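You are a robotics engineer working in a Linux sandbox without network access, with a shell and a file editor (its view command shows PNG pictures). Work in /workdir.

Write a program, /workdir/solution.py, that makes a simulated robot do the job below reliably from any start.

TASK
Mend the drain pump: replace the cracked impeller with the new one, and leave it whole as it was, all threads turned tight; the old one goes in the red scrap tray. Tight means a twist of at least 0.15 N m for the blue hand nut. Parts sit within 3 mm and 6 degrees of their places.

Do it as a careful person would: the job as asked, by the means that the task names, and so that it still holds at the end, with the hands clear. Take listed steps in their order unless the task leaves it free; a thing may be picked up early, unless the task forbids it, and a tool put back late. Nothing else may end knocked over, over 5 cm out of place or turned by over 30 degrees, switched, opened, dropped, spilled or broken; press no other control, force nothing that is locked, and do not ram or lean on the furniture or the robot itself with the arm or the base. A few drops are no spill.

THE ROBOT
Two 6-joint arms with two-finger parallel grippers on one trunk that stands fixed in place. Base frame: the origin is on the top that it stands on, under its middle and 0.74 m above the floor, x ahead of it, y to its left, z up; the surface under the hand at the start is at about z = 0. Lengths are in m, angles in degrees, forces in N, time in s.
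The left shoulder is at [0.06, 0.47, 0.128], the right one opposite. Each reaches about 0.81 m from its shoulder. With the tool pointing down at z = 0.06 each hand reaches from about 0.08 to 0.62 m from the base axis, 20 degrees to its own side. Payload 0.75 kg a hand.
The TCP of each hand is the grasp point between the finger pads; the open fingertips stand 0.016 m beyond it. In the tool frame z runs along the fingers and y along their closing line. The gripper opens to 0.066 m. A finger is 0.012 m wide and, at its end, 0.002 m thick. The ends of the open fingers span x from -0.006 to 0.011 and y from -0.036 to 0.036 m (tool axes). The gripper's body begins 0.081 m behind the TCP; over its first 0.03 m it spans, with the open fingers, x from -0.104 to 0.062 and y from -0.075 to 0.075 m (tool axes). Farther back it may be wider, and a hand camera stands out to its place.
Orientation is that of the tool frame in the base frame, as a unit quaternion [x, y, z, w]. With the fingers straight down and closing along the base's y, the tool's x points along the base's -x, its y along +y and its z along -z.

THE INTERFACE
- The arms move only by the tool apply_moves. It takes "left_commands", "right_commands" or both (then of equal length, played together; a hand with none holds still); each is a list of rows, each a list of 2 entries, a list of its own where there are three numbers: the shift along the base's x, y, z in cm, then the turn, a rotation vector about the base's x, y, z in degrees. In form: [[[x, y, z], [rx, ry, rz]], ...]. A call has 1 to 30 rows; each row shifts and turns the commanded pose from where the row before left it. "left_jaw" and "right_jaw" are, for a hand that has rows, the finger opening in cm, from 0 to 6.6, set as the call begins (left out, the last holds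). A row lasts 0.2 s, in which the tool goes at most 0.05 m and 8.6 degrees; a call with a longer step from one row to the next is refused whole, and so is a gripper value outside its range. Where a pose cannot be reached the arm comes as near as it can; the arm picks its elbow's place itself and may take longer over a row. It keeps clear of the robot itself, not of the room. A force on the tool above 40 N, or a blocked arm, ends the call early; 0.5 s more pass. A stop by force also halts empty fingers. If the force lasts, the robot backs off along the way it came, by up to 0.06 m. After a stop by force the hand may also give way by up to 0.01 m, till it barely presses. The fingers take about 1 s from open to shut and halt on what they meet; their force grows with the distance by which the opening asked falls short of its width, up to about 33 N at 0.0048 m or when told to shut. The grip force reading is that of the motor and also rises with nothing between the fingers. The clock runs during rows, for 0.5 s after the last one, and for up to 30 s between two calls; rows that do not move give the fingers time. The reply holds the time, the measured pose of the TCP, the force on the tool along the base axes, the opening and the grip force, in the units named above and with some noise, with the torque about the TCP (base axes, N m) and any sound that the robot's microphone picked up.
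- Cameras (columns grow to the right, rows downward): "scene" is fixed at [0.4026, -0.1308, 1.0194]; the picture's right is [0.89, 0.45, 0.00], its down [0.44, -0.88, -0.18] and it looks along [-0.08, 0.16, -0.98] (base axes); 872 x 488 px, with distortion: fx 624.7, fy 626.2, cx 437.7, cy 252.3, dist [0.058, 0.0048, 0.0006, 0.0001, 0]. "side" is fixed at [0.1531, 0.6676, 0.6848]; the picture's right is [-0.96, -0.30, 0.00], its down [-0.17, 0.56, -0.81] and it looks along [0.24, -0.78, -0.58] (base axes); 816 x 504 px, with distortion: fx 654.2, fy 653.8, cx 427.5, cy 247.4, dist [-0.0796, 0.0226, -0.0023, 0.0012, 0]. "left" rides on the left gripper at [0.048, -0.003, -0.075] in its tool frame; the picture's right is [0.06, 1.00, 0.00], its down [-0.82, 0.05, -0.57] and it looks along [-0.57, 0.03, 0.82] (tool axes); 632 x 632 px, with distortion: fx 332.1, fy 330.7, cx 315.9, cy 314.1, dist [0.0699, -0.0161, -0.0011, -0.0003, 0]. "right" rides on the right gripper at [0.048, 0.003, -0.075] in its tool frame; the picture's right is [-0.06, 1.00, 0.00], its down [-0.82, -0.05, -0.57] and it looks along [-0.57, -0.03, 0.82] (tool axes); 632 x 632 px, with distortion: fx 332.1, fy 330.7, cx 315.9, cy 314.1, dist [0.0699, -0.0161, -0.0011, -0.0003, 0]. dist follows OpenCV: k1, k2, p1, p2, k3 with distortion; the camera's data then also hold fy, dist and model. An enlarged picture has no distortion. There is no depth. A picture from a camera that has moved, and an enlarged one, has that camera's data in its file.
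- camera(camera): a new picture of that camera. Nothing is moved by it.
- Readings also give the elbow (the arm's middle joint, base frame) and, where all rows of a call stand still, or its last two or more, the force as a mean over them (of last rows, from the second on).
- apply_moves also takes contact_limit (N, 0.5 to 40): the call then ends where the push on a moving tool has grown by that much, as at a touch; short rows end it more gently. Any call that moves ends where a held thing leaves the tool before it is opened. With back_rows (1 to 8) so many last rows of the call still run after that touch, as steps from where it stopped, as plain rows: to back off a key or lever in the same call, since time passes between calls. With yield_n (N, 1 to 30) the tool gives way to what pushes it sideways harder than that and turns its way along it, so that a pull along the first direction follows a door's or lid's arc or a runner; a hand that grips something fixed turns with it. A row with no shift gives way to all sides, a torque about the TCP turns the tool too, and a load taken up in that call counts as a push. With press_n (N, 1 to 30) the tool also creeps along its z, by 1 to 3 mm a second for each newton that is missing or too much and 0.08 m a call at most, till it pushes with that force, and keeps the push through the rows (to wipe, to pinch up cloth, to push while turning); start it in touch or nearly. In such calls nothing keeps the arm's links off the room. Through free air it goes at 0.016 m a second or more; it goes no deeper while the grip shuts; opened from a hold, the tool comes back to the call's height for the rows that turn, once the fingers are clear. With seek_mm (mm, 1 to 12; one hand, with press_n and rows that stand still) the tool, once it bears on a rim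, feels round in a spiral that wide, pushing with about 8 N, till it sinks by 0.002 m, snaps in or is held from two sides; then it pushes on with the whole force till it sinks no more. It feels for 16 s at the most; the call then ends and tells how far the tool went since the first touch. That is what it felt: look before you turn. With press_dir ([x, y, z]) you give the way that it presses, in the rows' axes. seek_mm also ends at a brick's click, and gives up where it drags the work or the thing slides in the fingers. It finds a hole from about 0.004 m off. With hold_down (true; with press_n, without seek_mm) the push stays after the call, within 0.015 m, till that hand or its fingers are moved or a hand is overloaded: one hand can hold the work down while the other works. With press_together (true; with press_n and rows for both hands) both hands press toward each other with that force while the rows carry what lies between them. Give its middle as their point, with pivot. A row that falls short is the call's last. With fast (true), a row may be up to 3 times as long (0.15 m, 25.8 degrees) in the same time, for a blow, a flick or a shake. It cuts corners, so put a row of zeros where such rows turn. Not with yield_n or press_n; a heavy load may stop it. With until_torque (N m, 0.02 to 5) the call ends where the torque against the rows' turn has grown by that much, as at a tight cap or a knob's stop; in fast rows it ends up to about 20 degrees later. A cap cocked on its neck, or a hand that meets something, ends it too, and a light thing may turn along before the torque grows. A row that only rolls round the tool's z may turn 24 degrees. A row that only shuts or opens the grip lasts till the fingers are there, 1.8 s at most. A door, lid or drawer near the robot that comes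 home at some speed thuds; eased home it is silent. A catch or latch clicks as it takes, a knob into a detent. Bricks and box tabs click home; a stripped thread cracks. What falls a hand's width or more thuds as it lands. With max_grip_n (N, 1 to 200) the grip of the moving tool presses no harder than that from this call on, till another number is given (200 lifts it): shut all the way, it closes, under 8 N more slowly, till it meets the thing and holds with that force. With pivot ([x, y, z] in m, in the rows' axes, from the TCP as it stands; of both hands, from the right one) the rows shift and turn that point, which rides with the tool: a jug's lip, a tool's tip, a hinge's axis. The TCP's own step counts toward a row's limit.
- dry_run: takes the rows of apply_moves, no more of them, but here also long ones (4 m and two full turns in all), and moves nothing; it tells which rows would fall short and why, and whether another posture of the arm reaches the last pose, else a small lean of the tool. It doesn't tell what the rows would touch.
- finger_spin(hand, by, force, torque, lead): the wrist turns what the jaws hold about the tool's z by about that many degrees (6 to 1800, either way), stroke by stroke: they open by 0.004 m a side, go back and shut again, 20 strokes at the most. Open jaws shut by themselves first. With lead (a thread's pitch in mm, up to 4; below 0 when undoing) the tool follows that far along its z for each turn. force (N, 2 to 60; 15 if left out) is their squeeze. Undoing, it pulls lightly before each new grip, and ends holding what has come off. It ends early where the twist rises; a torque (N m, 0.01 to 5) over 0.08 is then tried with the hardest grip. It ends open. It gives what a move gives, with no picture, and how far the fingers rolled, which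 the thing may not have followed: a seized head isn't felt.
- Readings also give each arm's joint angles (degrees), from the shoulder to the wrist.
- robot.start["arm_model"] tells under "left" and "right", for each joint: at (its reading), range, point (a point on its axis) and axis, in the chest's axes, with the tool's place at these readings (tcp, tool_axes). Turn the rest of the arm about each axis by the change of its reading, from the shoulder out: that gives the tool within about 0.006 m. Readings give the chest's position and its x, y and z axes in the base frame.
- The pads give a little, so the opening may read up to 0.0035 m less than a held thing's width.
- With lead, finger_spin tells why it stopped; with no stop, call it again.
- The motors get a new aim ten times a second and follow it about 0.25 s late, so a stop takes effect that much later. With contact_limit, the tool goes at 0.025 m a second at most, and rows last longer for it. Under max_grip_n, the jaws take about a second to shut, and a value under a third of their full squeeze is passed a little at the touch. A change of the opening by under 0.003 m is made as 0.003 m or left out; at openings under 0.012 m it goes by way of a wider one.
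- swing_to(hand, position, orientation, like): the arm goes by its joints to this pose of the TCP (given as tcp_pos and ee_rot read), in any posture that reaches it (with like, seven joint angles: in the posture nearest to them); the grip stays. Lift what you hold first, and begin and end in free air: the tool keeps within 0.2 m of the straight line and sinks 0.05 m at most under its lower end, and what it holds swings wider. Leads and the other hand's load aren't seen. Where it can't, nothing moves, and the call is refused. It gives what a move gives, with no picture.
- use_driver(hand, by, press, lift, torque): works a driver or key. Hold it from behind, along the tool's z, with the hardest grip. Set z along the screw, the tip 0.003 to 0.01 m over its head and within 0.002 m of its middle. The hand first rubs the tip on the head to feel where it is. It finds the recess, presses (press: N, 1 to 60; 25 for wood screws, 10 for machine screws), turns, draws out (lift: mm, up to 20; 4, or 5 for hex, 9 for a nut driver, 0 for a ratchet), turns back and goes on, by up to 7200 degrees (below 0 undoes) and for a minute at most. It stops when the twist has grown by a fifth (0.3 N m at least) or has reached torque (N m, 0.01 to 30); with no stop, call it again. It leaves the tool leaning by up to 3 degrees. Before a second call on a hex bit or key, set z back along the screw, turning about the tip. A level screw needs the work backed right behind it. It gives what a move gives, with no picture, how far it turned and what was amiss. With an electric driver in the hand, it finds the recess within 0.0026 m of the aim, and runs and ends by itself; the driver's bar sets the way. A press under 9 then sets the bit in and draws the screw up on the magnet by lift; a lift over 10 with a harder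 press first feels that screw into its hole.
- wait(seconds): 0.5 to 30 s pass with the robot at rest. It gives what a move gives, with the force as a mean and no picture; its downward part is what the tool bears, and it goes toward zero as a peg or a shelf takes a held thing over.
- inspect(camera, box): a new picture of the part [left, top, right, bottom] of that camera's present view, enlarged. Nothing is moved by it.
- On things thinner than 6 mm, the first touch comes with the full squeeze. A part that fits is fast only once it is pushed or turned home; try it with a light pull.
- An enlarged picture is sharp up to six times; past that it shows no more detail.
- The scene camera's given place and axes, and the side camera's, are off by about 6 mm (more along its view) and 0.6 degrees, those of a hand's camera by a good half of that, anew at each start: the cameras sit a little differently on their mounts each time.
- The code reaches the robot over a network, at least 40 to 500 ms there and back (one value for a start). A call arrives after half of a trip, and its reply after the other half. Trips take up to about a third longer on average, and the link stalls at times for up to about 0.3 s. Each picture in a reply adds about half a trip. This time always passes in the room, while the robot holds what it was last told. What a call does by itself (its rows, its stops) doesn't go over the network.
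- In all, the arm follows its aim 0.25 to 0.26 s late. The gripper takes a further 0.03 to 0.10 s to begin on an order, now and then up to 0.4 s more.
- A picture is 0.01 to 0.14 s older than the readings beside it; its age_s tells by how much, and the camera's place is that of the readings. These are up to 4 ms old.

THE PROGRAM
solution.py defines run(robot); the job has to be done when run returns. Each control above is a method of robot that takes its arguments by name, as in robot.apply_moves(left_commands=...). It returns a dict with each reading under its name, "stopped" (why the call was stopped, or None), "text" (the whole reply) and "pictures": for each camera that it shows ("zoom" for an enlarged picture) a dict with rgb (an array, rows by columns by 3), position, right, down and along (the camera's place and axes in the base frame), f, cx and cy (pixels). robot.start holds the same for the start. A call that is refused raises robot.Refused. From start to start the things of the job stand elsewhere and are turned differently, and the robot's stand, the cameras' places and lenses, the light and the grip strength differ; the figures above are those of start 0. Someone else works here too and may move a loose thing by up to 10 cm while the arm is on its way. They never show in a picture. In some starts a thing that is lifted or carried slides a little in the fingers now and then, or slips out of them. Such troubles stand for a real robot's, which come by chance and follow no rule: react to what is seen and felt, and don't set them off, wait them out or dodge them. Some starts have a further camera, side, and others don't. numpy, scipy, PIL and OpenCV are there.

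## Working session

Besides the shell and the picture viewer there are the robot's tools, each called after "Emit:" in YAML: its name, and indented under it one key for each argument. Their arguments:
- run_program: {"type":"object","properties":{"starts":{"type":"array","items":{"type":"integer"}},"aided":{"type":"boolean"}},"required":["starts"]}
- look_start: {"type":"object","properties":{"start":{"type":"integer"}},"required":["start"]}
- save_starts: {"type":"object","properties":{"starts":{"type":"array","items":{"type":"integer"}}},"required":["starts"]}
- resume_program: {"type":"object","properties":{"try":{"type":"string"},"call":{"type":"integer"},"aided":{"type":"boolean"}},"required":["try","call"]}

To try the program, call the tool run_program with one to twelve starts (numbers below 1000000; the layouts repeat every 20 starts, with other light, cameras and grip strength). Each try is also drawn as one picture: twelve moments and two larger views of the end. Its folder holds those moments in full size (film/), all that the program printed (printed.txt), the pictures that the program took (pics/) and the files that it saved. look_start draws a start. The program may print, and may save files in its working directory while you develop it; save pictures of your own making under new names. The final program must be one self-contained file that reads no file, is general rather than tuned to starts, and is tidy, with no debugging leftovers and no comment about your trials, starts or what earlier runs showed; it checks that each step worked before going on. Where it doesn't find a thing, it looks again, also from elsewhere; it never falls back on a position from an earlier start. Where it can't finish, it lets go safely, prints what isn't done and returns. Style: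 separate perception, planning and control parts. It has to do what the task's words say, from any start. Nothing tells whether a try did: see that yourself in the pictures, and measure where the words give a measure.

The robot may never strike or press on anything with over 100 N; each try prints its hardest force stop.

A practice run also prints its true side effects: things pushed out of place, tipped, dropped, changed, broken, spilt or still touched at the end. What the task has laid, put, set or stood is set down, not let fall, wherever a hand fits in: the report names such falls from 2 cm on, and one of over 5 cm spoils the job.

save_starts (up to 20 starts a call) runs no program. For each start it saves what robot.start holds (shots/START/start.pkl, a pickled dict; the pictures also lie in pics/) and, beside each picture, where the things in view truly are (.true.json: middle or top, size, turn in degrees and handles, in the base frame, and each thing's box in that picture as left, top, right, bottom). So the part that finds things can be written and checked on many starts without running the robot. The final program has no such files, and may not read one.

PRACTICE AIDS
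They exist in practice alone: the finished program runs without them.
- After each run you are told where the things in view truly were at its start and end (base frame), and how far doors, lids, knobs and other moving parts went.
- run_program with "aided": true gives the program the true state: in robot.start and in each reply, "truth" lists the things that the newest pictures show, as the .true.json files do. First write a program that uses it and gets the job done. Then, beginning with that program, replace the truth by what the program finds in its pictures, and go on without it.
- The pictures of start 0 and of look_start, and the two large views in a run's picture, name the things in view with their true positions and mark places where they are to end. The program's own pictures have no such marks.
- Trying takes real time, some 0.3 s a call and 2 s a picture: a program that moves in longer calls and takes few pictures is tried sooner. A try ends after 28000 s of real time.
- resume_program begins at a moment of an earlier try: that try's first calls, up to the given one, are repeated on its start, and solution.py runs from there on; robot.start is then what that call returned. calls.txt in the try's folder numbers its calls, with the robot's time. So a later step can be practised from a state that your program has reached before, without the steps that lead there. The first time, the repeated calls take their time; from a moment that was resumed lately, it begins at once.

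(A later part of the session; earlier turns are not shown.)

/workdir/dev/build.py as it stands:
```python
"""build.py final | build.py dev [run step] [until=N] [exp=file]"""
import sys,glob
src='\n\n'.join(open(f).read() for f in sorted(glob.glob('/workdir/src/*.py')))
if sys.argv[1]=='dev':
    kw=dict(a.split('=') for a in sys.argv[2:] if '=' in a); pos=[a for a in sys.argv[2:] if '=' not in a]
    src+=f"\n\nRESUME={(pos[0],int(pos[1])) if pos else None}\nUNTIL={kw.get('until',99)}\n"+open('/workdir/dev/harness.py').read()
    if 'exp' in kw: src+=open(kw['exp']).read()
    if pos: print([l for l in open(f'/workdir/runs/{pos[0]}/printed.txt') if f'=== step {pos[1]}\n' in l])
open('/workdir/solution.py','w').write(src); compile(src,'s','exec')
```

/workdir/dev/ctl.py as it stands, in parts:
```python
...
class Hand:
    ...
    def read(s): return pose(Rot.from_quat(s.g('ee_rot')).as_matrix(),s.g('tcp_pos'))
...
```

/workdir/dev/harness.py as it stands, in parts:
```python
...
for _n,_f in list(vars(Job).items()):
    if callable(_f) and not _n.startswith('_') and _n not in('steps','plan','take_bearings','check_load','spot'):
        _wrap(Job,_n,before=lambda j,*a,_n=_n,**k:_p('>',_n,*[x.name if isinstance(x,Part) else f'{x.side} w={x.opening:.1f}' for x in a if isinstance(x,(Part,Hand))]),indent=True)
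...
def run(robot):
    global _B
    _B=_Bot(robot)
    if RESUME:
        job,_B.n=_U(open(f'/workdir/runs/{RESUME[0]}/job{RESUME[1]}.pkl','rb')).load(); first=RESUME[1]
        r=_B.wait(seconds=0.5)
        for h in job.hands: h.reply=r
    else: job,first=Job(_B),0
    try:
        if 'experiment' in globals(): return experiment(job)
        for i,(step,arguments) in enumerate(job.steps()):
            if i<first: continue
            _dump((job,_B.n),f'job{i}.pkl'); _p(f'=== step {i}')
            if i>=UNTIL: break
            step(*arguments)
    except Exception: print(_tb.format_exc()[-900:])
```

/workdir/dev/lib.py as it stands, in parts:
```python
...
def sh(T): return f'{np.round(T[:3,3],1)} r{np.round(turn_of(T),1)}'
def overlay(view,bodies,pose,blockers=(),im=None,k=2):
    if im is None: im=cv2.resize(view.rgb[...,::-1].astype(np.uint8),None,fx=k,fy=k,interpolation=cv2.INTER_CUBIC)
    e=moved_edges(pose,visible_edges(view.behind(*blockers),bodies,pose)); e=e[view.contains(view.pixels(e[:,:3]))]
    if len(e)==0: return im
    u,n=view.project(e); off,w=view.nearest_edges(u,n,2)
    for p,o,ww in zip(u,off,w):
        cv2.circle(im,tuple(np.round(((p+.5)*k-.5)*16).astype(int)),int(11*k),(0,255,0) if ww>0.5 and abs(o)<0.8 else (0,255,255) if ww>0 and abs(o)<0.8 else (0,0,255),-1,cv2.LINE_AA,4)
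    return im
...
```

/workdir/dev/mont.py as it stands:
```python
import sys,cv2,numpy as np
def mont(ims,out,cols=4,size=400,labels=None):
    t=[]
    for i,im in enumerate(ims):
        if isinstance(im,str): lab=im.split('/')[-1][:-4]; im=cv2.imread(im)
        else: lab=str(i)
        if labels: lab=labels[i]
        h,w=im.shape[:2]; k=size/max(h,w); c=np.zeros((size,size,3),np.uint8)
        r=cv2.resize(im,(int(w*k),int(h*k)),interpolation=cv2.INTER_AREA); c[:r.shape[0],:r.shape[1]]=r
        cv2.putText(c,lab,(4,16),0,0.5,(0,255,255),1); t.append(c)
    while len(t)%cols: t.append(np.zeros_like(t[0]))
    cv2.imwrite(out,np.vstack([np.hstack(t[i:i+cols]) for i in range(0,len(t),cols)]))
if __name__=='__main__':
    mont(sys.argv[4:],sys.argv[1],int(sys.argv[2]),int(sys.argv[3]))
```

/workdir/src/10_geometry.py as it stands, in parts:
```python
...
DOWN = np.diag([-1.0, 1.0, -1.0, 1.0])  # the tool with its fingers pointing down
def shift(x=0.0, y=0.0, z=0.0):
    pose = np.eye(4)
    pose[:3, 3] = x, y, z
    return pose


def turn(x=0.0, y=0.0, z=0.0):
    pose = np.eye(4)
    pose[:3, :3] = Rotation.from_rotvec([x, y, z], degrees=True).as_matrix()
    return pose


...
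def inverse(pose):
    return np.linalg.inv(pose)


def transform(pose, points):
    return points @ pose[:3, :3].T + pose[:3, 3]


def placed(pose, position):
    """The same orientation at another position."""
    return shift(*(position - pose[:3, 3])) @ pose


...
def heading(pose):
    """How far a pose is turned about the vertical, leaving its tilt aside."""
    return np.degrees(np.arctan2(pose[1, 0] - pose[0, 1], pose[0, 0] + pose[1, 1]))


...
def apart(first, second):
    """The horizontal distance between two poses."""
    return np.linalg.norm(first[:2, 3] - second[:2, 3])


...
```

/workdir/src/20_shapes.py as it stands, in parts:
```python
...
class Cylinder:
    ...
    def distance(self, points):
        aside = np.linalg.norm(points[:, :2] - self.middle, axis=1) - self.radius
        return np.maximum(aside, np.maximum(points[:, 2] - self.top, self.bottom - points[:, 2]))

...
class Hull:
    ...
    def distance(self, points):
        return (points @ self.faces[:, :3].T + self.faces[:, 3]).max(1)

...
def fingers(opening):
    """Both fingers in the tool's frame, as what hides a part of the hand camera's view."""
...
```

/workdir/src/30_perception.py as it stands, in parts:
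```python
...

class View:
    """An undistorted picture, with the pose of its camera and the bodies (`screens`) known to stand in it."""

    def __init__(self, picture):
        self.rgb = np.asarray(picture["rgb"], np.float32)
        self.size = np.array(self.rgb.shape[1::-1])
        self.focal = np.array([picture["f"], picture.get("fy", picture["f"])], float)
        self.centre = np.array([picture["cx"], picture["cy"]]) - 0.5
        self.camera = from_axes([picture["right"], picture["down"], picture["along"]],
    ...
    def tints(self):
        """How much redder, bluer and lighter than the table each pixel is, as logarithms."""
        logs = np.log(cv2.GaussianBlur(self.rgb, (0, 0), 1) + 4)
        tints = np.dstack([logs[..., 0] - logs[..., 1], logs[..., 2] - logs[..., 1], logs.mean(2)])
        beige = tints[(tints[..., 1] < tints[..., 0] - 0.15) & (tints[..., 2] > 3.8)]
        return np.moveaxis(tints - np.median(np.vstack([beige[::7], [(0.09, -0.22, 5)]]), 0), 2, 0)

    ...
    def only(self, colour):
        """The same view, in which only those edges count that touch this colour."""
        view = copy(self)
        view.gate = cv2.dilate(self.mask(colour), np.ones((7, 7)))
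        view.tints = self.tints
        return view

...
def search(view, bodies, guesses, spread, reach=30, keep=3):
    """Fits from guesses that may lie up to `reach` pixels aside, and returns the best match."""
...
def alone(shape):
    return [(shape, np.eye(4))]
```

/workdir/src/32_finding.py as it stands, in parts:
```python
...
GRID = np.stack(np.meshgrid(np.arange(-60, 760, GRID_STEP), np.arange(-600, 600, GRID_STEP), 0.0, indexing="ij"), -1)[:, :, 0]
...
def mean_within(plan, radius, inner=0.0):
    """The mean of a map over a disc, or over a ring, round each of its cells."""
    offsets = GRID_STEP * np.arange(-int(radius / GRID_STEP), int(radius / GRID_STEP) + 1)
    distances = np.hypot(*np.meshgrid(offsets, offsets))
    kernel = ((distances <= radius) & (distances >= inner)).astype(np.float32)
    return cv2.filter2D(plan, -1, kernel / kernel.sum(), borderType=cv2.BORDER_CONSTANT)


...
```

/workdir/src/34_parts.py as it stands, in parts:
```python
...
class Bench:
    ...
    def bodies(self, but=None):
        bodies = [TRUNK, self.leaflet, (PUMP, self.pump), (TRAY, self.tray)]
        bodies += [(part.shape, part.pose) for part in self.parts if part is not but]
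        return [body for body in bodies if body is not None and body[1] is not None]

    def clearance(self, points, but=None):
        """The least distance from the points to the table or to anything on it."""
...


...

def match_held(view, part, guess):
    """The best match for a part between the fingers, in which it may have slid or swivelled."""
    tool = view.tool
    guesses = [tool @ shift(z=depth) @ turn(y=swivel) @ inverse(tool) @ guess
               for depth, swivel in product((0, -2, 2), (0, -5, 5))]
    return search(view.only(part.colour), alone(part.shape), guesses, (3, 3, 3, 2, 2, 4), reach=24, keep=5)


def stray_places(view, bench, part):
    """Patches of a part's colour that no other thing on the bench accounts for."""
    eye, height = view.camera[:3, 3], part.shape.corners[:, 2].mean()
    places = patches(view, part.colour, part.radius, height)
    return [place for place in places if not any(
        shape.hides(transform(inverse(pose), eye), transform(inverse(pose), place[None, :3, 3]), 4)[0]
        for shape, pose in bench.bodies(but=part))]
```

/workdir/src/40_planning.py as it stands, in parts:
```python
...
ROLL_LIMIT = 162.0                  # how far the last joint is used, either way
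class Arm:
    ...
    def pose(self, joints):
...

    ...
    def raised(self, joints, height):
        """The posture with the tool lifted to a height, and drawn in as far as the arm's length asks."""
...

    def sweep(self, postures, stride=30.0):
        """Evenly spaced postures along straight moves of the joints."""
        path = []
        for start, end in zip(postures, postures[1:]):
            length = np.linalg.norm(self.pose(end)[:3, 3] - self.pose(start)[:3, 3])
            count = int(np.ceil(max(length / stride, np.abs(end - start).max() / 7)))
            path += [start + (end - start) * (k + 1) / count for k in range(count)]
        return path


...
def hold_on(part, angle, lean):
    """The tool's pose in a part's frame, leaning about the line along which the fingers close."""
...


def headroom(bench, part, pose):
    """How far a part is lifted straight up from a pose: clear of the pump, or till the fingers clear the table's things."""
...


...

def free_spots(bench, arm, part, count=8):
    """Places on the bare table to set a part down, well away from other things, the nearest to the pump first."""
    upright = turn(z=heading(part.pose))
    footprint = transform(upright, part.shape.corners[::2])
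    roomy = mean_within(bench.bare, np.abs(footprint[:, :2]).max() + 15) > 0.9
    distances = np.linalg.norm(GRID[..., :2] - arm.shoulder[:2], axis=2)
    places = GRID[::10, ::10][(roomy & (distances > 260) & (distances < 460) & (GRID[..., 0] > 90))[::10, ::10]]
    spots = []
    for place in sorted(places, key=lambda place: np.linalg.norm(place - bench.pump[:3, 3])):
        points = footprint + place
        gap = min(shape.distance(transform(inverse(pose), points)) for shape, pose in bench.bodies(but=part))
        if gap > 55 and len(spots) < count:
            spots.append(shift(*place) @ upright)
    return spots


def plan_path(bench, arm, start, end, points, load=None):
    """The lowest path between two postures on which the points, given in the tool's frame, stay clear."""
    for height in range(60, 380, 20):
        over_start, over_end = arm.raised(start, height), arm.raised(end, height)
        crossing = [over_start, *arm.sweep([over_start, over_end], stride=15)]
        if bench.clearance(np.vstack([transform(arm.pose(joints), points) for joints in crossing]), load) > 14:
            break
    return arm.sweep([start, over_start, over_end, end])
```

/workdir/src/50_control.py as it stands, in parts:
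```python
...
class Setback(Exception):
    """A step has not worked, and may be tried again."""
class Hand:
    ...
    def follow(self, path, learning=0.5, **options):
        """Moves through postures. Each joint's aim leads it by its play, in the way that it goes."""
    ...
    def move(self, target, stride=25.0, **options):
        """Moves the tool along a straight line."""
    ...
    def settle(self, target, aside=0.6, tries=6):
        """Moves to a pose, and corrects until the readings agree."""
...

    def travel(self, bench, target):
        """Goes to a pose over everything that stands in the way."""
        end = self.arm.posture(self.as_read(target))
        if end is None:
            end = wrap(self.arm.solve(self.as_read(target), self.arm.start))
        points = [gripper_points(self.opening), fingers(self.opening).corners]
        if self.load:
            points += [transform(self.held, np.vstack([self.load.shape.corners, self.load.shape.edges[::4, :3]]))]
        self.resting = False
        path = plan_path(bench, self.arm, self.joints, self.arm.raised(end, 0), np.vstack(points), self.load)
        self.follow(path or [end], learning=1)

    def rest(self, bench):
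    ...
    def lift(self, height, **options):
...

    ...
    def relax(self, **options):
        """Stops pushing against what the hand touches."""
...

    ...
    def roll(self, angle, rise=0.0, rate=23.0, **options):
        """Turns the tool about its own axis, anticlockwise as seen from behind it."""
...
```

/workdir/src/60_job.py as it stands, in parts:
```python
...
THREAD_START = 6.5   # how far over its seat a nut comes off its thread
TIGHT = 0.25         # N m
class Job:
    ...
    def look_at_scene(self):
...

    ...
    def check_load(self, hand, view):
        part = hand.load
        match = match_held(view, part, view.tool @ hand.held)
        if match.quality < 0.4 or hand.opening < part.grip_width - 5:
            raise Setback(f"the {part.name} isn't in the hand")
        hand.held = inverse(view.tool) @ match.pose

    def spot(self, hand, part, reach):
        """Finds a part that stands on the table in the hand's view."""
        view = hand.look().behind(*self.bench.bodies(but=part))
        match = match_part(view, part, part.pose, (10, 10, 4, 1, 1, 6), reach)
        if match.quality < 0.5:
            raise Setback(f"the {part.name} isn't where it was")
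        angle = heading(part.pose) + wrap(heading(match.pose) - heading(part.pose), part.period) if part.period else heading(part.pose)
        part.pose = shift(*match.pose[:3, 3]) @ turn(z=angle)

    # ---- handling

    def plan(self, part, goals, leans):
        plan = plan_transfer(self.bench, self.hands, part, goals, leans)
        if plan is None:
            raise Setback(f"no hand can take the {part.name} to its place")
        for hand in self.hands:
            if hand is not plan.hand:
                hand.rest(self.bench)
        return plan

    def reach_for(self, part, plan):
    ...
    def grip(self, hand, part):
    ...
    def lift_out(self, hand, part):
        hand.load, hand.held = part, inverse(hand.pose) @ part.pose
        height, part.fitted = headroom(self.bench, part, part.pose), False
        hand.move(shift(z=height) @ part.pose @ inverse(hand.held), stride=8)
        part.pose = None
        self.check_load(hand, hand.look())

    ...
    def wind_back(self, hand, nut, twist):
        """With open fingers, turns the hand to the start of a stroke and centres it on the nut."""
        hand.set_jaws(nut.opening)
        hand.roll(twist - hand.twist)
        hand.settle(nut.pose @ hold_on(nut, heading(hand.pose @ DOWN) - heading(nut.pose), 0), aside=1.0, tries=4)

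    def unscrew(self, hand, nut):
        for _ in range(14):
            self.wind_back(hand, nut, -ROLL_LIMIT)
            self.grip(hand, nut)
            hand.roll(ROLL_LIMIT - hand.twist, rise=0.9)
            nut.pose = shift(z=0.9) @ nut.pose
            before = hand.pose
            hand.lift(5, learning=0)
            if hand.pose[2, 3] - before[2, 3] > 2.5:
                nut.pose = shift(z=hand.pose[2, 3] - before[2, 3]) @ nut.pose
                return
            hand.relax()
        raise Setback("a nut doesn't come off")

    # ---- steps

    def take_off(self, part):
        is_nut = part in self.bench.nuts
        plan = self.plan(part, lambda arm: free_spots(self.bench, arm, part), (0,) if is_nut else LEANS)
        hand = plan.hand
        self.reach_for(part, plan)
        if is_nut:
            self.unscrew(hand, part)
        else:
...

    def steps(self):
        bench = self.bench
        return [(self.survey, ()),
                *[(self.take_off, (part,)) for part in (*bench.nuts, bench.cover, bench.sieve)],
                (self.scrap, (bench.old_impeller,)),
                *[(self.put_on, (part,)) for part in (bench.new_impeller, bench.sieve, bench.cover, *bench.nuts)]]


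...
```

```bash
cd /workdir; cat >> dev/lib.py <<'E'
class _U(pickle.Unpickler):
    def persistent_load(s,k): return globals().get(k)
def load(run,n):
    D=_U(open(f'/workdir/runs/{run}/s{n:03d}.pkl','rb')).load(); c=D['camera']
    v=View(dict(rgb=D['rgb'],f=D['focal'][0],fy=D['focal'][1],cx=D['centre'][0]+.5,cy=D['centre'][1]+.5,right=c[:3,0],down=c[:3,1],along=c[:3,2],position=c[:3,3]/1e3))
    v.tool=D['tool']; v.screens=D['screens']; return v,D
def name(D): return [k for k,v in globals().items() if v is D['bodies'][0][0]][0]
E
cat > dev/see.py <<'E'
"""see.py run cols size n n n ..."""
from lib import *
run=sys.argv[1]; out=[]; lab=[]
for n in sys.argv[4:]:
    r=run
    if ':' in n: r,n=n.split(':')
    v,D=load(r,int(n)); out.append(overlay(v,D['bodies'],D['match'].pose)); lab.append(f"{n} q{D['match'].quality:.2f}")
mont(out,'/workdir/v/m.png',int(sys.argv[2]),int(sys.argv[3]),lab)
E
cut -c1-170 runs/016_start5/printed.txt | awk 'NR<=62 || (NR>=150 && NR<=245)' | grep -v '> wind_back\|> grip' ; python3 dev/see.py 016_start5 3 600 27 28 29 22 23 24
```

```text
   0    0.0 === step 0
   0    0.0 > survey
   0    0.0   > look_at_scene
   1    3.2     travel left [290. 470. 300.] lean[0. 0.] yaw0 miss [ 3.9  1.2 -0.1] bias [ 0.8 -0.7  0.3 -0.6  0.1  0.7]
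   2    6.6     travel right [ 290. -470.  300.] lean[0. 0.] yaw0 miss [ 2.   0.8 -0.8] bias [ 0.3 -0.4 -0.1 -0.6  0.   0.5]
   4    6.6   search#0 ? 1 q=1.00 n=174 d [ 1.9  1.5 -6.2] [-0.3 -0.1 -0.4] at [289.9 473.9 299.7]
   5    6.6   search#1 ? 1 q=1.00 n=174 d [3.4 0.8 0.9] [ 0.5 -0.3  0. ] at [ 289.9 -469.3  306.5]
   5    6.6   search#2 PUMP 4 q=0.95 n=1251 d [ 5.1  0.6 -2.9] [-0.5  0.2 -0.2] at [277.1  90.6  -2.9]
   5    6.6   search#3 PUMP 4 q=0.17 n=829 d [ -2.2 -16.7  -0.1] [-0. -0. 61.] at [ 397.8 -540.7   -0.1]
   5    6.6   search#4 PUMP 4 q=0.49 n=1003 d [-6.2  6.4 -0.6] [ -0.1   0.  -92.4] at [ 507.8 -161.6   -0.6]
   5    6.6   search#5 PUMP 4 q=0.18 n=1131 d [ 9.1 17.2  0.5] [ 0.1  0.1 48.3] at [ -34.9 -542.8    0.5]
   6   14.2   travel left [277.1  90.6 195. ] lean[0. 0.] yaw0 miss [-4.5 -0.8 -4.7] bias [ 0.  -1.1  0.1 -0.1 -0.3 -0.1]
   7   14.2   search#6 PUMP 4 q=0.85 n=1017 d [0.5 6.5 1.3] [-0.4  0.  12.4] at [277.5  97.   -1.7]
   7   14.2   corr [-0.5 -1.   1.6] [ 0.4 -0.1 -0. ] 3.4 at [272.1  88.8 191.9] lean[-0.   1.6] yaw-3 
   7   14.2 === step 1
   7   14.2 > take_off hand nut
   7   14.2   plan ('left', 0, '[277.8 163.  123.5] lean[0. 0.] yaw60', '->', '[160.  160.   23.5] lean[0. 0.] yaw60')
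   7   14.2   > reach_for hand nut
   8   19.1     travel left [277.8 163.  148.5] lean[0. 0.] yaw60 miss [ 0.5 -0.6 -0.5] bias [-0.3 -1.3  0.1  0.5 -0.2 -0.3]
  10   20.3     search#7 PUMP 6 q=0.69 n=352 d [ 1.1 -0.6  0.7] [-0.3 -0.   0.1] at [278.6  96.4   0.7]
  10   20.3     search#8 PUMP 6 q=0.70 n=352 d [ 1.1 -0.6  5.7] [-0.3  0.   6.1] at [278.6  96.4   0.7]
  10   20.3     corr [-1.6 -1.2  1.2] [ 0.7 -0.1  0. ] 3.5 at [277.3 162.2 146.7] lean[0.5 0.6] yaw60 
  11   22.2     settle miss [ 0.  -0.1 -0.8] [ 0.3 -0.3 -0.1]
  13   23.3     search#9 PUMP 6 q=0.69 n=304 d [-0.1 -0.2  1.1] [-0.3 -0.2 -0.5] at [277.4  96.8   1.1]
  13   23.3     search#10 PUMP 6 q=0.73 n=292 d [ 0.5 -0.2  7.4] [ 0.5 -0.6  6. ] at [278.   96.9   2.4]
  13   23.3     corr [-0.9  0.  -1.7] [ 0.2  0.5 -0. ] 3.5 at [279.4 165.2 123.2] lean[-0.6 -0.9] yaw60 
  15   26.1     settle miss [-0.7 -0.2 -0.2] [-0.  0.  0.]
  15   26.1   > unscrew left w=42.9 hand nut
  17   30.6       roll -280 [277.7 162.3 124.8] lean[-0.3  0.3] yaw141 F [-0.9  1.8  0.5] T [0.11, 0.09, 0.01] w 42.9
  17   30.6       settle miss [-0.1 -0.7  1.3] [0.3 0.3 0. ]
  20   36.9     roll 324 [278.2 162.4 125.3] lean[-0.3  0.3] yaw103 F [-0.3  0.8 -5.6] T [-0.02, 0.32, -0.03] w 26.4
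  21   38.0       step miss [-0.1 -0.1 -4.3] z 126.0 F [  0.8   0.3 -22.3]
  24   44.3       roll -324 [278.  163.4 126.4] lean[-0.7  0.6] yaw140 F [-1.7  3.1 -1.8] T [-0.08, -0.03, 0.03] w 43.2
  28   48.5       settle miss [-0.1 -0.2  0.9] [-0.  -0.1  0. ]
  31   54.7     roll 324 [277.7 163.5 125.5] lean[ 0.5 -0.6] yaw103 F [ 2.9 -3.8 -2.7] T [0.16, 0.09, -0.01] w 26.4
  32   55.7       step miss [-0.1 -0.1 -4.9] z 125.6 F [  7.7  -7.4 -12.8]
  35   61.8       roll -324 [276.1 165.9 123.1] lean[ 0.5 -0.2] yaw140 F [-0.6  1.3 -1.5] T [0.05, 0.11, 0.04] w 43.6
  37   63.9       settle miss [-0.7 -0.  -0.7] [ 0.2 -0.  -0. ]
  40   70.1     roll 323 [277.7 163.6 125.7] lean[0.1 0.1] yaw103 F [ 3.4 -3.2 -2. ] T [0.03, 0.33, -0.05] w 26.4
  41   71.1       step miss [-0.1 -0.1 -4.8] z 125.9 F [  0.9  -3.5 -16.4]
  44   77.2       roll -324 [277.7 164.6 125.9] lean[-0.2 -0.1] yaw141 F [-0.5  2.3 -1. ] T [0.0, 0.01, 0.02] w 43.2
  45   78.2       settle miss [ 0.7  0.1 -0.5] [-0.   0.1  0.1]
  48   84.5     roll 323 [278.1 162.3 126.3] lean[ 0.2 -0.6] yaw103 F [ 1.9 -3.5 -9.5] T [-0.07, 0.27, -0.01] w 26.1
  49   85.6       step miss [ 0.  -0.1 -4.9] z 126.4 F [  2.1  -2.7 -17.9]
  52   91.7       roll -324 [277.7 163.6 125.8] lean[ 0.1 -0.4] yaw141 F [-2.6  3.4 -1.7] T [-0.04, -0.04, 0.05] w 43.2
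  52   91.7       settle miss [-0.1  0.6 -1.3] [-0.4 -0.1 -0. ]
  55   98.0     roll 324 [277.6 163.8 126.9] lean[ 0.3 -0.6] yaw103 F [-1.3  1.3 -5.8] T [-0.23, -0.15, 0.01] w 26.1
  56   99.0       step miss [-0.1  0.  -4.9] z 127.0 F [  1.6  -2.2 -15.1]
  59  105.2       roll -324 [278.2 165.3 126.7] lean[ 0.1 -0.5] yaw141 F [-0.4  0.6 -0.6] T [0.09, 0.11, 0.03] w 42.9
  60  106.2       settle miss [ 0.2  0.5 -1.2] [ 0.   0.2 -0.1]
 169  280.3     corr [-0.8 -1.2  1.7] [ 0.5 -0.1  0. ] 3.4 at [281.1 100.2 174.6] lean[0.4 0.4] yaw0 
 172  284.0     settle miss [-1.3 -0.2  0.1] [0.1 0.1 0.1]
 174  285.1     search#18 PUMP 4 q=0.91 n=822 d [0.  0.5 0.4] [ 0.  -0.   0.1] at [277.5  97.5   0.4]
 174  285.1     corr [-0.7 -1.6  1.3] [ 0.5 -0.1  0. ] 3.5 at [277.5  96.9 151.8] lean[ 0.2 -0.3] yaw0 
 175  286.7     settle miss [ 0.1 -0.2  0.4] [-0.2 -0.1  0. ]
 177  289.1   > lift_out left w=27.1 cover
 179  290.8     search#19 COVER 1 q=0.85 n=427 d [ 0.4 -0.6 -0.4] [ 0.1 -0.2  0.1] at [277.1  96.4 121.3]
 179  290.8   > set_down left w=27.1
 180  295.2     travel left [279.5 320.   80.1] lean[-0.3 -0.3] yaw0 miss [ 1.9 -3.2  5.4] bias [-0.1 -0.9  0.1 -0.2  0.2  0.1]
 181  295.2     search#20 COVER 1 q=0.77 n=427 d [ 0.  0. -0.] [ 0. -0. -0.] at [281.8 316.8  29.4]
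 183  297.9       step miss [-1.1  0.3 -1. ] z 58.1 F [-0.4 -0.5  1.8]
 184  299.0       step miss [-0.1 -0.5  0.9] z 56.0 F [-4.   3.  13.8]
 185  300.0       step miss [ 1.4 -1.2  4.1] z 55.2 F [-2.3  0.4 24.6]
 185  300.0     > let_go left w=27.1
 188  303.5 === step 4
 188  303.5 > take_off sieve
 188  303.5   plan ('left', 0, '[277.5  97.  114. ] lean[0. 0.] yaw0', '->', '[420. 360.  26.] lean[0. 0.] yaw0')
 188  303.5   > reach_for sieve
 189  307.2     travel left [277.5  97.  139. ] lean[0. 0.] yaw0 miss [ 1.1  3.8 -1.5] bias [ 0.3 -0.7 -0.8 -0.1  0.5  0.6]
 191  308.4     search#21 PUMP 3 q=0.96 n=777 d [ 0. -0. -0.] [0. 0. 0.] at [277.5  97.   -0. ]
 191  308.4     corr [-0.8 -1.6  1.3] [ 0.5 -0.1 -0. ] 3.5 at [278.7 100.6 136.3] lean[0.1 0.5] yaw0 
 197  315.4     settle miss [-0.6  1.1  1.2] [-0.1 -0.   0. ]
 199  316.5     search#22 PUMP 3 q=0.91 n=634 d [ 0.1  0.2 -0.3] [0.  0.  0.1] at [277.6  97.3  -0.3]
 199  316.5     corr [-0.9 -1.8  1.6] [ 0.4 -0.1 -0. ] 3.6 at [278.2  96.7 115.8] lean[ 0. -0.] yaw-0 
 200  318.2     settle miss [ 0.5  0.4 -1.1] [0.1 0.1 0.1]
 202  320.7   > lift_out left w=32.7 sieve
 204  322.0     search#23 SIEVE 1 q=0.92 n=130 d [-0.2 -0.2  0.9] [-0.2  0.5 -0. ] at [276.7  97.6 100. ]
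 204  322.0   > set_down left w=32.7
 205  326.8     travel left [420.5 360.   49. ] lean[0.6 0.3] yaw0 miss [1.  0.2 1.8] bias [ 0.2 -1.2 -0.2 -0.2  0.3  0.3]
 206  326.8     search#24 SIEVE 1 q=0.91 n=131 d [ 0.1  0.  -0.2] [ 0.1 -0.1  0.1] at [420.7 360.5  25.9]
 208  329.4       step miss [-2.3  0.7 -1.5] z 27.0 F [-5.8  1.3  0.6]
 209  330.4       step miss [-0.1 -0.1  2. ] z 26.5 F [-6.5  2.4  7.4]
 210  331.4       step miss [ 2.  -0.6  5.9] z 26.4 F [-2.5  2.1 15.2]
 210  331.4     > let_go left w=32.7
 213  334.9 === step 5
 213  334.9 > scrap cracked impeller
 213  334.9   plan ('right', -16, '[276.4  95.1 104.7] lean[ 7.9 13.7] yaw60', '->', '[ 275.8 -244.    29.7] lean[15.8  0.1] yaw0')
 214  338.0   travel left [290. 470. 300.] lean[0. 0.] yaw0 miss [-0.6 -1.6  1.9] bias [-0.  -0.3 -0.8 -0.5  1.  -0. ]
 214  338.0   > reach_for cracked impeller
 215  343.1     travel right [276.4  95.1 131. ] lean[ 7.9 13.7] yaw60 miss [  1.3   2.4 -12. ] bias [ 0.3 -2.5  1.8 -0.4 -0.9  0.8]
 217  344.6     search#25 PUMP 2 q=0.31 n=579 d [ 1.7 -0.9  1.7] [-0.2 -0.2  1.8] at [279.2  96.1   1.7]
 217  344.6     search#26 PUMP 2 q=0.78 n=609 d [8.5 0.1 3.2] [-1.9 -2.2  8.2] at [286.   97.2  -1.8]
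 217  344.6     corr [-3.6 -3.6  2. ] [1.4 1.6 0.6] 2.9 at [274.6  95.2 121.1] lean[ 6.  14.3] yaw58 
 219  347.6     settle miss [-1.  -1.  -0.9] [-0.2  0.1 -0. ]
 221  348.6     search#27 PUMP 2 q=0.77 n=543 d [-0.1  0.4  0.1] [0.1 0.2 0.2] at [277.4  97.4   0.1]
 221  348.6     corr [-3.8 -3.9  1.9] [1.3 1.4 0.5] 3.1 at [275.   93.7 103.5] lean[ 7.9 13.4] yaw60 
 223  351.3     settle miss [-0.7 -0.2  0.4] [ 0.1  0.  -0.3]
 225  354.0   > lift_out right w=14.2 cracked impeller
 227  355.6     search#28 IMPELLER 1 q=0.62 n=128 d [-0.9 -1.4  0.4] [-3.1 -1.1 -3.9] at [277.4  95.8 102.8]
 227  355.6   > set_down right w=14.2
 228  361.1     travel right [ 275.6 -245.    54.7] lean[17.8  3.6] yaw3 miss [ 1.9 -1.3  3.6] bias [ 0.3 -0.6 -0.6  0.3  0.5  0.1]
 229  361.1     search#29 IMPELLER 1 q=0.27 n=125 d [ 1.4 -0.1  0. ] [ 1.1 -5.2  0.2] at [ 281.6 -245.5   30.1]
Traceback (most recent call last):
  File "solution.py", line 1309, in run
    step(*arguments)
    ~~~~^^^^^^^^^^^^
  File "solution.py", line 1269, in g
    try: r=f(*a,**k)
           ~^^^^^^^^
  File "solution.py", line 1203, in scrap
    self.set_down(plan.hand, plan.goal)
    ~~~~~~~~~~~~~^^^^^^^^^^^^^^^^^^^^^^
  File "solution.py", line 1269, in g
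    try: r=f(*a,**k)
           ~^^^^^^^^
  File "solution.py", line 1131, in set_down
    self.check_load(hand, hand.look())
    ~~~~~~~~~~~~~~~^^^^^^^^^^^^^^^^^^^
  File "solution.py", line 1066, in check_load
    raise Setback(f"the {part.name} isn't in the hand")
<run_path>.Setback: the cracked impeller isn't in the hand
```

View /workdir/v/m.png

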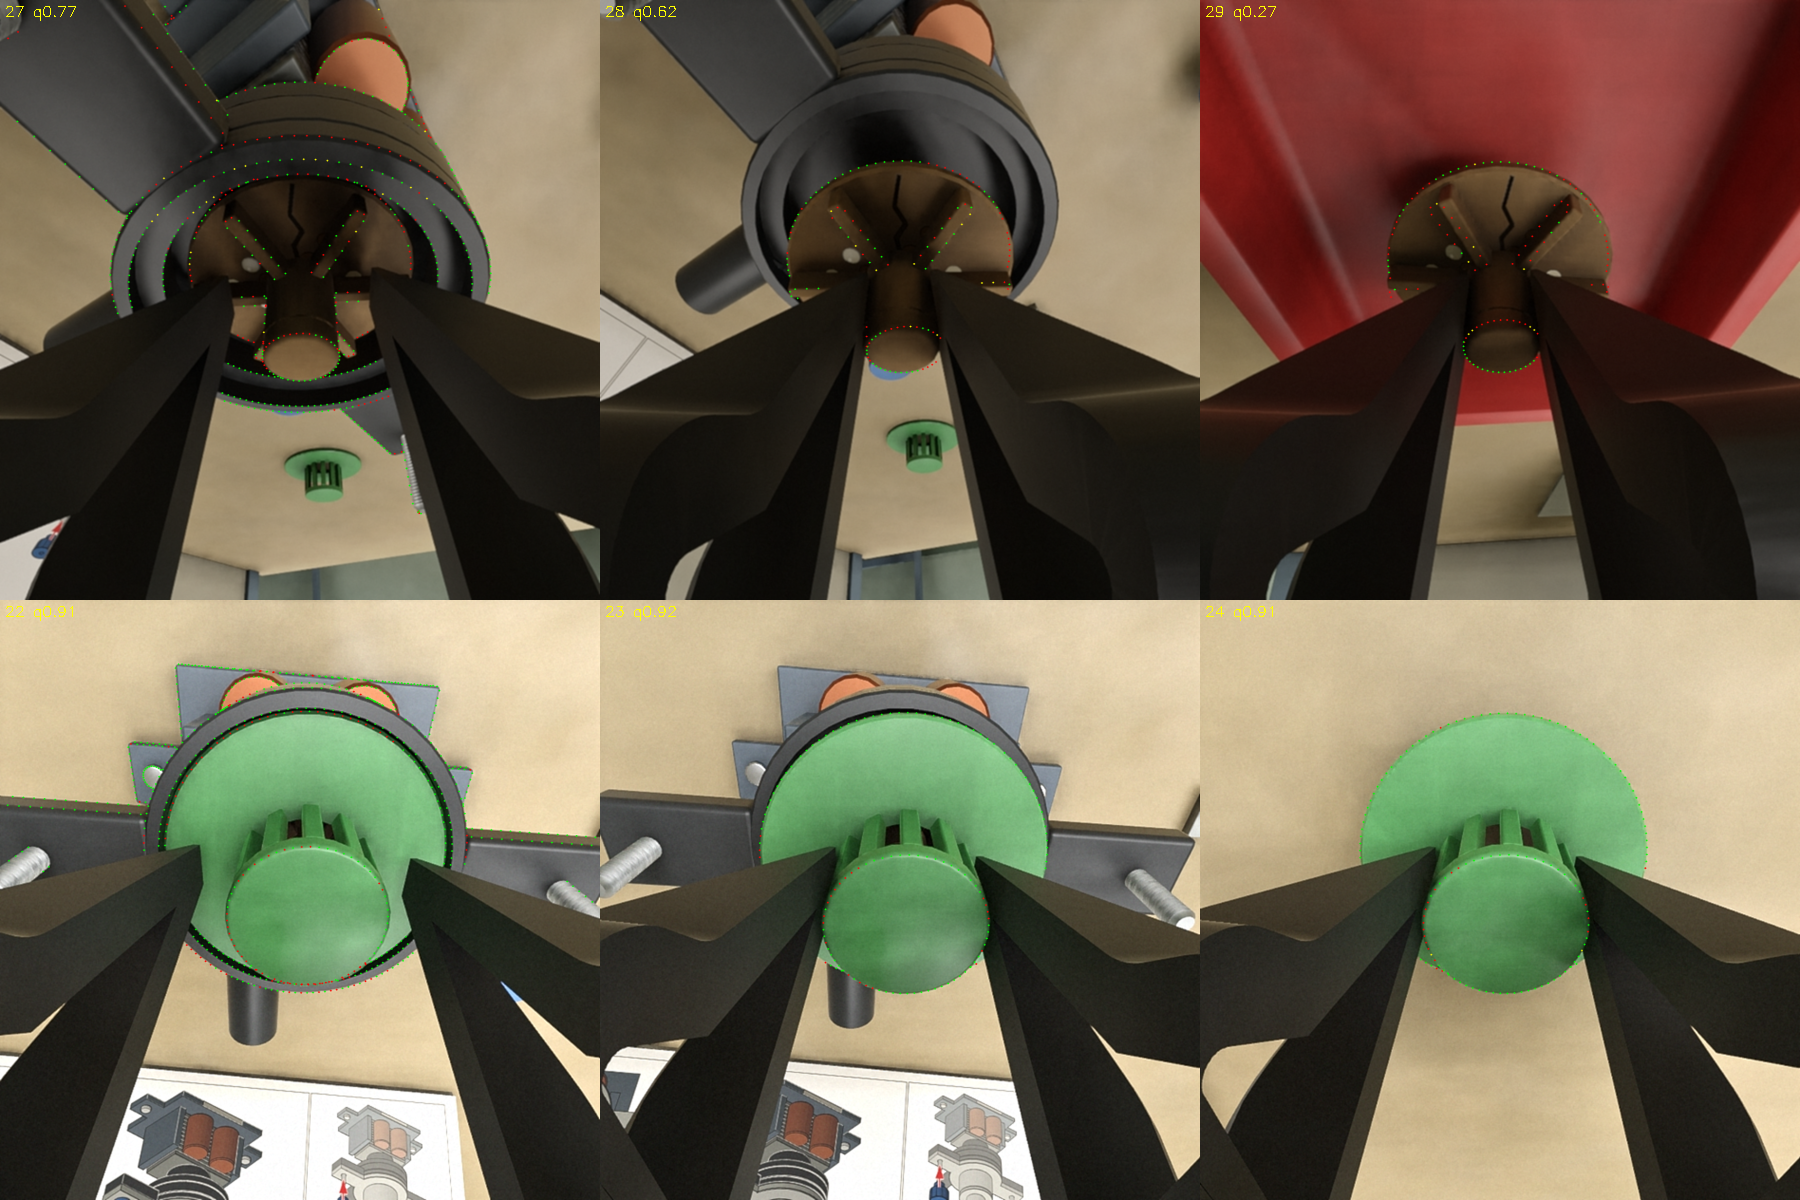

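```bash
cd /workdir; python3 - <<'E'
p='src/30_perception.py'; s=open(p).read()
s=s.replace('''        beige = tints[(tints[..., 1] < tints[..., 0] - 0.15) & (tints[..., 2] > 3.8)]
        return np.moveaxis(tints - np.median(np.vstack([beige[::7], [(0.09, -0.22, 5)]]), 0), 2, 0)''','''        table = tints[(np.abs(tints - BEIGE) < (0.22, 0.2, 1.2)).all(2) & (tints[..., 1] < tints[..., 0] - 0.15)]
        return np.moveaxis(tints - np.median(np.vstack([table[::7], BEIGE]), 0), 2, 0)''')
s=s.replace('''class View:''','''BEIGE = (0.09, -0.22, 5.0)  # the table's usual tints


class View:''')
open(p,'w').write(s)
p='src/40_planning.py'; s=open(p).read()
a=s.index('def free_spots'); 
s=s[:a]+'''def free_spots(bench, arm, part, count=8):
    """Places on the bare table to set a part down, handy but well away from other things, the best first."""
    upright = turn(z=heading(part.pose))
    footprint = transform(upright, part.shape.corners[::2])
    roomy = mean_within(bench.bare, np.abs(footprint[:, :2]).max() + 15) > 0.9
    distances = np.linalg.norm(GRID[..., :2] - arm.shoulder[:2], axis=2)
    spots = []
    for place in GRID[::10, ::10][(roomy & (distances > 250) & (distances < 470) & (GRID[..., 0] > 80))[::10, ::10]]:
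        gap = min(shape.distance(transform(inverse(pose), footprint + place)) for shape, pose in bench.bodies(but=part))
        if gap > 25:
            spots.append((abs(apart(shift(*place), bench.pump) - 200) + 8 * max(0, 60 - gap), shift(*place) @ upright))
    return [spot for _, spot in sorted(spots, key=lambda spot: spot[0])[:count]]


def plan_path(bench, arm, start, end, points, load=None):
    """The lowest path to a posture over the end, on which the points, given in the tool's frame, stay clear."""
    for height in range(60, 380, 20):
        over_start, over_end = arm.raised(start, height), arm.raised(end, height)
        crossing = [over_start, *arm.sweep([over_start, over_end], stride=15)]
        if bench.clearance(np.vstack([transform(arm.pose(joints), points) for joints in crossing]), load) > 20:
            break
    return arm.sweep([start, over_start, over_end])
'''
s=s.replace("count = int(np.ceil(max(length / stride, np.abs(end - start).max() / 7)))","count = int(max(1, np.ceil(length / stride), np.ceil(np.abs(end - start).max() / 7)))")
open(p,'w').write(s)
p='src/50_control.py'; s=open(p).read()
s=s.replace('''        path = plan_path(bench, self.arm, self.joints, self.arm.raised(end, 0), np.vstack(points), self.load)
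        self.follow(path or [end], learning=1)
''','''        self.follow(plan_path(bench, self.arm, self.joints, end, np.vstack(points), self.load), learning=1)
        self.follow(self.arm.sweep([self.joints, end]))
''')
open(p,'w').write(s)
p='src/60_job.py'; s=open(p).read()
s=s.replace('''        match = match_held(view, part, view.tool @ hand.held)
        if match.quality < 0.4 or hand.opening < part.grip_width - 5:
            raise Setback(f"the {part.name} isn't in the hand")
        hand.held = inverse(view.tool) @ match.pose
''','''        if hand.opening < part.grip_width - 5:
            raise Setback(f"the {part.name} isn't in the hand")
        match = match_held(view, part, view.tool @ hand.held)
        if match.quality > 0.4:
            hand.held = inverse(view.tool) @ match.pose
''')
s=s.replace('''        hand.settle(nut.pose @ hold_on(nut, heading(hand.pose @ DOWN) - heading(nut.pose), 0), aside=1.0, tries=4)''','''        stud = self.bench.pump @ nut.seat
        hand.settle(shift(z=1.5) @ stud @ hold_on(nut, heading(hand.pose @ DOWN) - heading(stud), 0), aside=1.0, tries=4)''')
s=s.replace("            nut.pose = shift(z=0.9) @ nut.pose\n","").replace("nut.pose = shift(z=hand.pose[2, 3] - before[2, 3]) @ nut.pose","nut.pose = shift(z=THREAD_START + hand.pose[2, 3] - before[2, 3]) @ self.bench.pump @ nut.seat")
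open(p,'w').write(s)
E
python3 dev/build.py dev 016_start5 5 until=9
```

```text
[' 213  334.9 === step 5\n']
```

Emit:
resume_program:
  try: "016_start5"
  call: 213

```text
start 5: the program ran to its end; ended at 385 s after 32 calls; force stops 0; side effects: none; picture: runs/017_start5/film.png
truly, at the start (base frame, m): new impeller middle [0.169, -0.043, 0.014], turned -121.0 degrees; fluff sieve middle [0.28, 0.1, 0.103], turned -90.0 degrees; pump cover middle [0.28, 0.1, 0.121], turned -90.0 degrees; blue hand nut middle [0.28, 0.166, 0.113], turned -90.0 degrees; blue hand nut middle [0.28, 0.034, 0.113], turned -90.0 degrees; red scrap tray top [0.28, -0.24, 0.003], turned -90.0 degrees; red scrap tray middle [0.28, -0.24, 0.018], turned -90.0 degrees; leaflet middle [0.571, 0.014, 0.133], turned -95.0 degrees
truly, at the end (base frame, m): new impeller middle [0.101, -0.019, 0.014], turned -125.0 degrees; fluff sieve middle [0.424, 0.36, 0.015], turned -90.0 degrees; pump cover middle [0.283, 0.321, 0.027], turned -90.0 degrees; blue hand nut middle [0.167, 0.159, 0.013], turned -16.0 degrees; blue hand nut middle [0.366, 0.22, 0.013], turned -73.0 degrees; cracked impeller middle [0.281, -0.239, 0.018], turned -156.0 degrees; red scrap tray top [0.28, -0.24, 0.003], turned -90.0 degrees; red scrap tray middle [0.28, -0.24, 0.018], turned -90.0 degrees; leaflet middle [0.571, 0.014, 0.133], turned -95.0 degrees
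q=0.27 n=643 d [ 1.7 -0.9  1.8] [-0.1 -0.1  1.9] at [279.2  96.1   1.8]
 220  348.1     search#1 PUMP 2 q=0.80 n=677 d [8.5 0.3 3. ] [-1.8 -2.   8.3] at [286.   97.3  -2. ]
 220  348.1     corr [-3.9 -3.8  2.1] [1.3 1.4 0.5] 2.9 at [271.9  89.7 129.9] lean[ 6.3 14.6] yaw57 
 222  351.1     settle miss [-0.8 -0.1  0.7] [-0.  -0.2  0.2]
 224  352.1     search#2 PUMP 2 q=0.79 n=545 d [0.1 0.4 0.2] [ 0.  -0.1  0.1] at [277.6  97.4   0.2]
 224  352.1     corr [-3.9 -4.1  1.9] [1.3 1.4 0.5] 3.1 at [276.   95.7 107.7] lean[ 8.  13.8] yaw60 
 226  354.8     settle miss [-0.3 -0.5  0.1] [-0.1 -0.1  0.1]
 226  354.8   > grip right w=32.0 cracked impeller
 228  357.4   > lift_out right w=14.2 cracked impeller
 230  359.0     search#3 IMPELLER 1 q=0.67 n=129 d [-1.8 -1.5  2.6] [-4.6  2.8 -1.2] at [276.8  96.3 106.7]
 230  359.0   > set_down right w=14.2
 232  365.5     travel right [ 274.4 -244.    56.1] lean[20.6  0.2] yaw2 miss [ 3.9 -4.1 -1.8] bias [ 0.  -0.5 -0.4 -0.1  0.4  0.4]
 233  365.5     search#4 IMPELLER 1 q=0.55 n=123 d [ 2.  -0.5 -0.3] [-1.8 -2.7  0. ] at [ 284.  -248.8   25.2]
 235  368.1       step miss [ 2.4 -1.5  0.9] z 35.0 F [ 0.4 -1.5  8.5]
 236  369.1       step miss [ 3.  -0.6  3.7] z 33.8 F [-1.  -4.  17.4]
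 236  369.1     > let_go right w=13.9
 239  372.6 === step 6
 239  372.6 > put_on new impeller
 239  372.6   plan ('left', 0, '[166. -44.  27.] lean[0. 0.] yaw15', '->', '[277.5  97.  105. ] lean[0. 0.] yaw15')
 241  376.9   travel right [ 290. -470.  300.] lean[0. 0.] yaw0 miss [ 1.2 -1.3 -3.5] bias [ 0.2 -0.  -1.1 -0.4  0.6  0.2]
 241  376.9   > reach_for new impeller
 243  382.9     travel left [166. -44.  72.] lean[0. 0.] yaw15 miss [ 2.1 -1.   2.4] bias [-0.3 -1.8  0.3  0.6 -0.  -0.2]
 245  384.3     search#5 IMPELLER 1 q=0.02 n=233 d [-16.5   9.2  -8.8] [ 0.  -0.  52.5] at [149.5 -34.8  -8.8]
Traceback (most recent call last):
  File "solution.py", line 1311, in run
    step(*arguments)
    ~~~~^^^^^^^^^^^^
  File "solution.py", line 1271, in g
    try: r=f(*a,**k)
           ~^^^^^^^^
  File "solution.py", line 1213, in put_on
    self.reach_for(part, plan)
    ~~~~~~~~~~~~~~^^^^^^^^^^^^
  File "solution.py", line 1271, in g
    try: r=f(*a,**k)
           ~^^^^^^^^
  File "solution.py", line 1100, in reach_for
    self.spot(hand, part, reach=60)
    ~~~~~~~~~^^^^^^^^^^^^^^^^^^^^^^
  File "solution.py", line 1076, in spot
    raise Setback(f"the {part.name} isn't where it was")
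<run_path>.Setback: the new impeller isn't where it was
```

```bash
cd /workdir; python3 - <<'E'
p='src/34_parts.py'; s=open(p).read()
a=s.index('def match_held'); b=s.index('def stray_places')
s=s[:a]+'''def match_held(view, part, held):
    """The best match, in the tool's frame, for a part that may have slid or swivelled between the fingers."""
    into_tool = inverse(view.tool)
    view = view.only(part.colour)
    view.camera, view.screens = into_tool @ view.camera, [(shape, into_tool @ pose) for shape, pose in view.screens]
    guesses = [shift(z=depth + 8) @ turn(y=swivel) @ shift(z=-8) @ centred(held)
               for depth, swivel in product((0, -2, 2), (0, -5, 5))]
    return search(view, alone(part.shape), guesses, (3, 0.6, 3, 0.3, 2, 4), reach=24, keep=5)


def centred(held):
    """A pose in the tool's frame as the flat fingers force it: the part's axis midway between them."""
    level = turn(x=np.degrees(np.arcsin(-held[1, 2])) * np.sign(-held[2, 2])) @ held
    return placed(level, held[:3, 3] * (1, 0, 1))


'''+s[b:]
open(p,'w').write(s)
p='src/60_job.py'; s=open(p).read()
s=s.replace('''        match = match_held(view, part, view.tool @ hand.held)
        if match.quality > 0.4:
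            hand.held = inverse(view.tool) @ match.pose
''','''        match = match_held(view, part, hand.held)
        if match.quality > 0.4:
            hand.held = match.pose
''')
s=s.replace('''            raise Setback(f"the {part.name} isn't where it was")''','''            part.pose = None
            raise Setback(f"the {part.name} isn't where it was")''')
s=s.replace('''    # ---- handling

    def plan(self, part, goals, leans):
''','''    def search_for(self, part):
        view = self.look_at_scene()
        places = stray_places(view, self.bench, part)
        if not places:
            raise Setback(f"the {part.name} is nowhere to be seen")
        part.pose = places[0]

    # ---- handling

    def plan(self, part, goals, leans):
        if part.pose is None:
            self.search_for(part)
''')
s=s.replace('''        hand.load, hand.held = part, inverse(hand.pose) @ part.pose
        height, part.fitted = headroom(self.bench, part, part.pose), False
        hand.move(shift(z=height) @ part.pose @ inverse(hand.held), stride=8)
''','''        hand.load, hand.held = part, centred(inverse(hand.pose) @ part.pose)
        height, part.fitted = headroom(self.bench, part, part.pose), False
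        hand.move(shift(z=height) @ part.pose @ inverse(hand.held), stride=8)
''')
s=s.replace('''    def steps(self):''','''    def attempt(self, step, *arguments):
        for _ in range(4):
            try:
                return step(*arguments)
            except Setback as setback:
                print(f"Trying again: {setback}.")
                if any(hand.load for hand in self.hands):
                    raise
        raise Setback("too many setbacks")

    def steps(self):''')
s=s.replace('''    # ---- steps
''','''    def screw_on(self, hand, nut):
        for _ in range(14):
            self.wind_back(hand, nut, ROLL_LIMIT)
            self.grip(hand, nut)
            hand.lift(-2, learning=0)
            hand.roll(-ROLL_LIMIT - hand.twist, rise=-0.9, until_torque=TIGHT)
            hand.relax()
        raise Setback("a nut doesn't come tight")

    # ---- steps
''')
open(p,'w').write(s)
p='dev/harness.py'; s=open(p).read()
s=s.replace("            step(*arguments)","            job.attempt(step,*arguments)").replace("not in('steps',","not in('steps','attempt','wind_back','grip',").replace("print(_tb.format_exc()[-900:])","print(''.join(l for l in _tb.format_exc().splitlines(True) if 'File' in l and ', in g' not in l)[-500:],_tb.format_exc()[-200:])")
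open(p,'w').write(s)
E
cd dev; python3 - <<'E'
from lib import *
for a in (3,-3):
  for l in (0,30): print(sh(DOWN@centred(shift(1,2,25)@turn(x=a)@turn(y=l)@DOWN@turn(z=40))), centred(shift(1,2,25)@turn(x=a)@turn(y=l)@DOWN@turn(z=40))[:3,2])
E
cd ..; python3 dev/build.py dev 017_start5 6 until=9; tail -2 runs/017_start5/calls.txt; grep -n . runs/017_start5/calls.txt | sed -n '212,216p'
```

```text
[ -1.   0. -25.] r[ 0. -0. 40.] [ 0. -0. -1.]
[ -1.   0. -25.] r[10.1 28.9 39. ] [-0.5   0.01 -0.87]
[ -1.   0. -25.] r[-0.  0. 40.] [ 0.  0. -1.]
[ -1.   0. -25.] r[10.8 28.6 39.2] [-0.5  -0.01 -0.87]
[' 239  372.6 === step 6\n']
244 384.3 s apply_moves
245 384.6 s inspect
212:212 333.7 s apply_moves
213:213 334.9 s apply_moves
214:214 336.2 s wait
215:215 339.5 s apply_moves
216:216 340.5 s apply_moves
```

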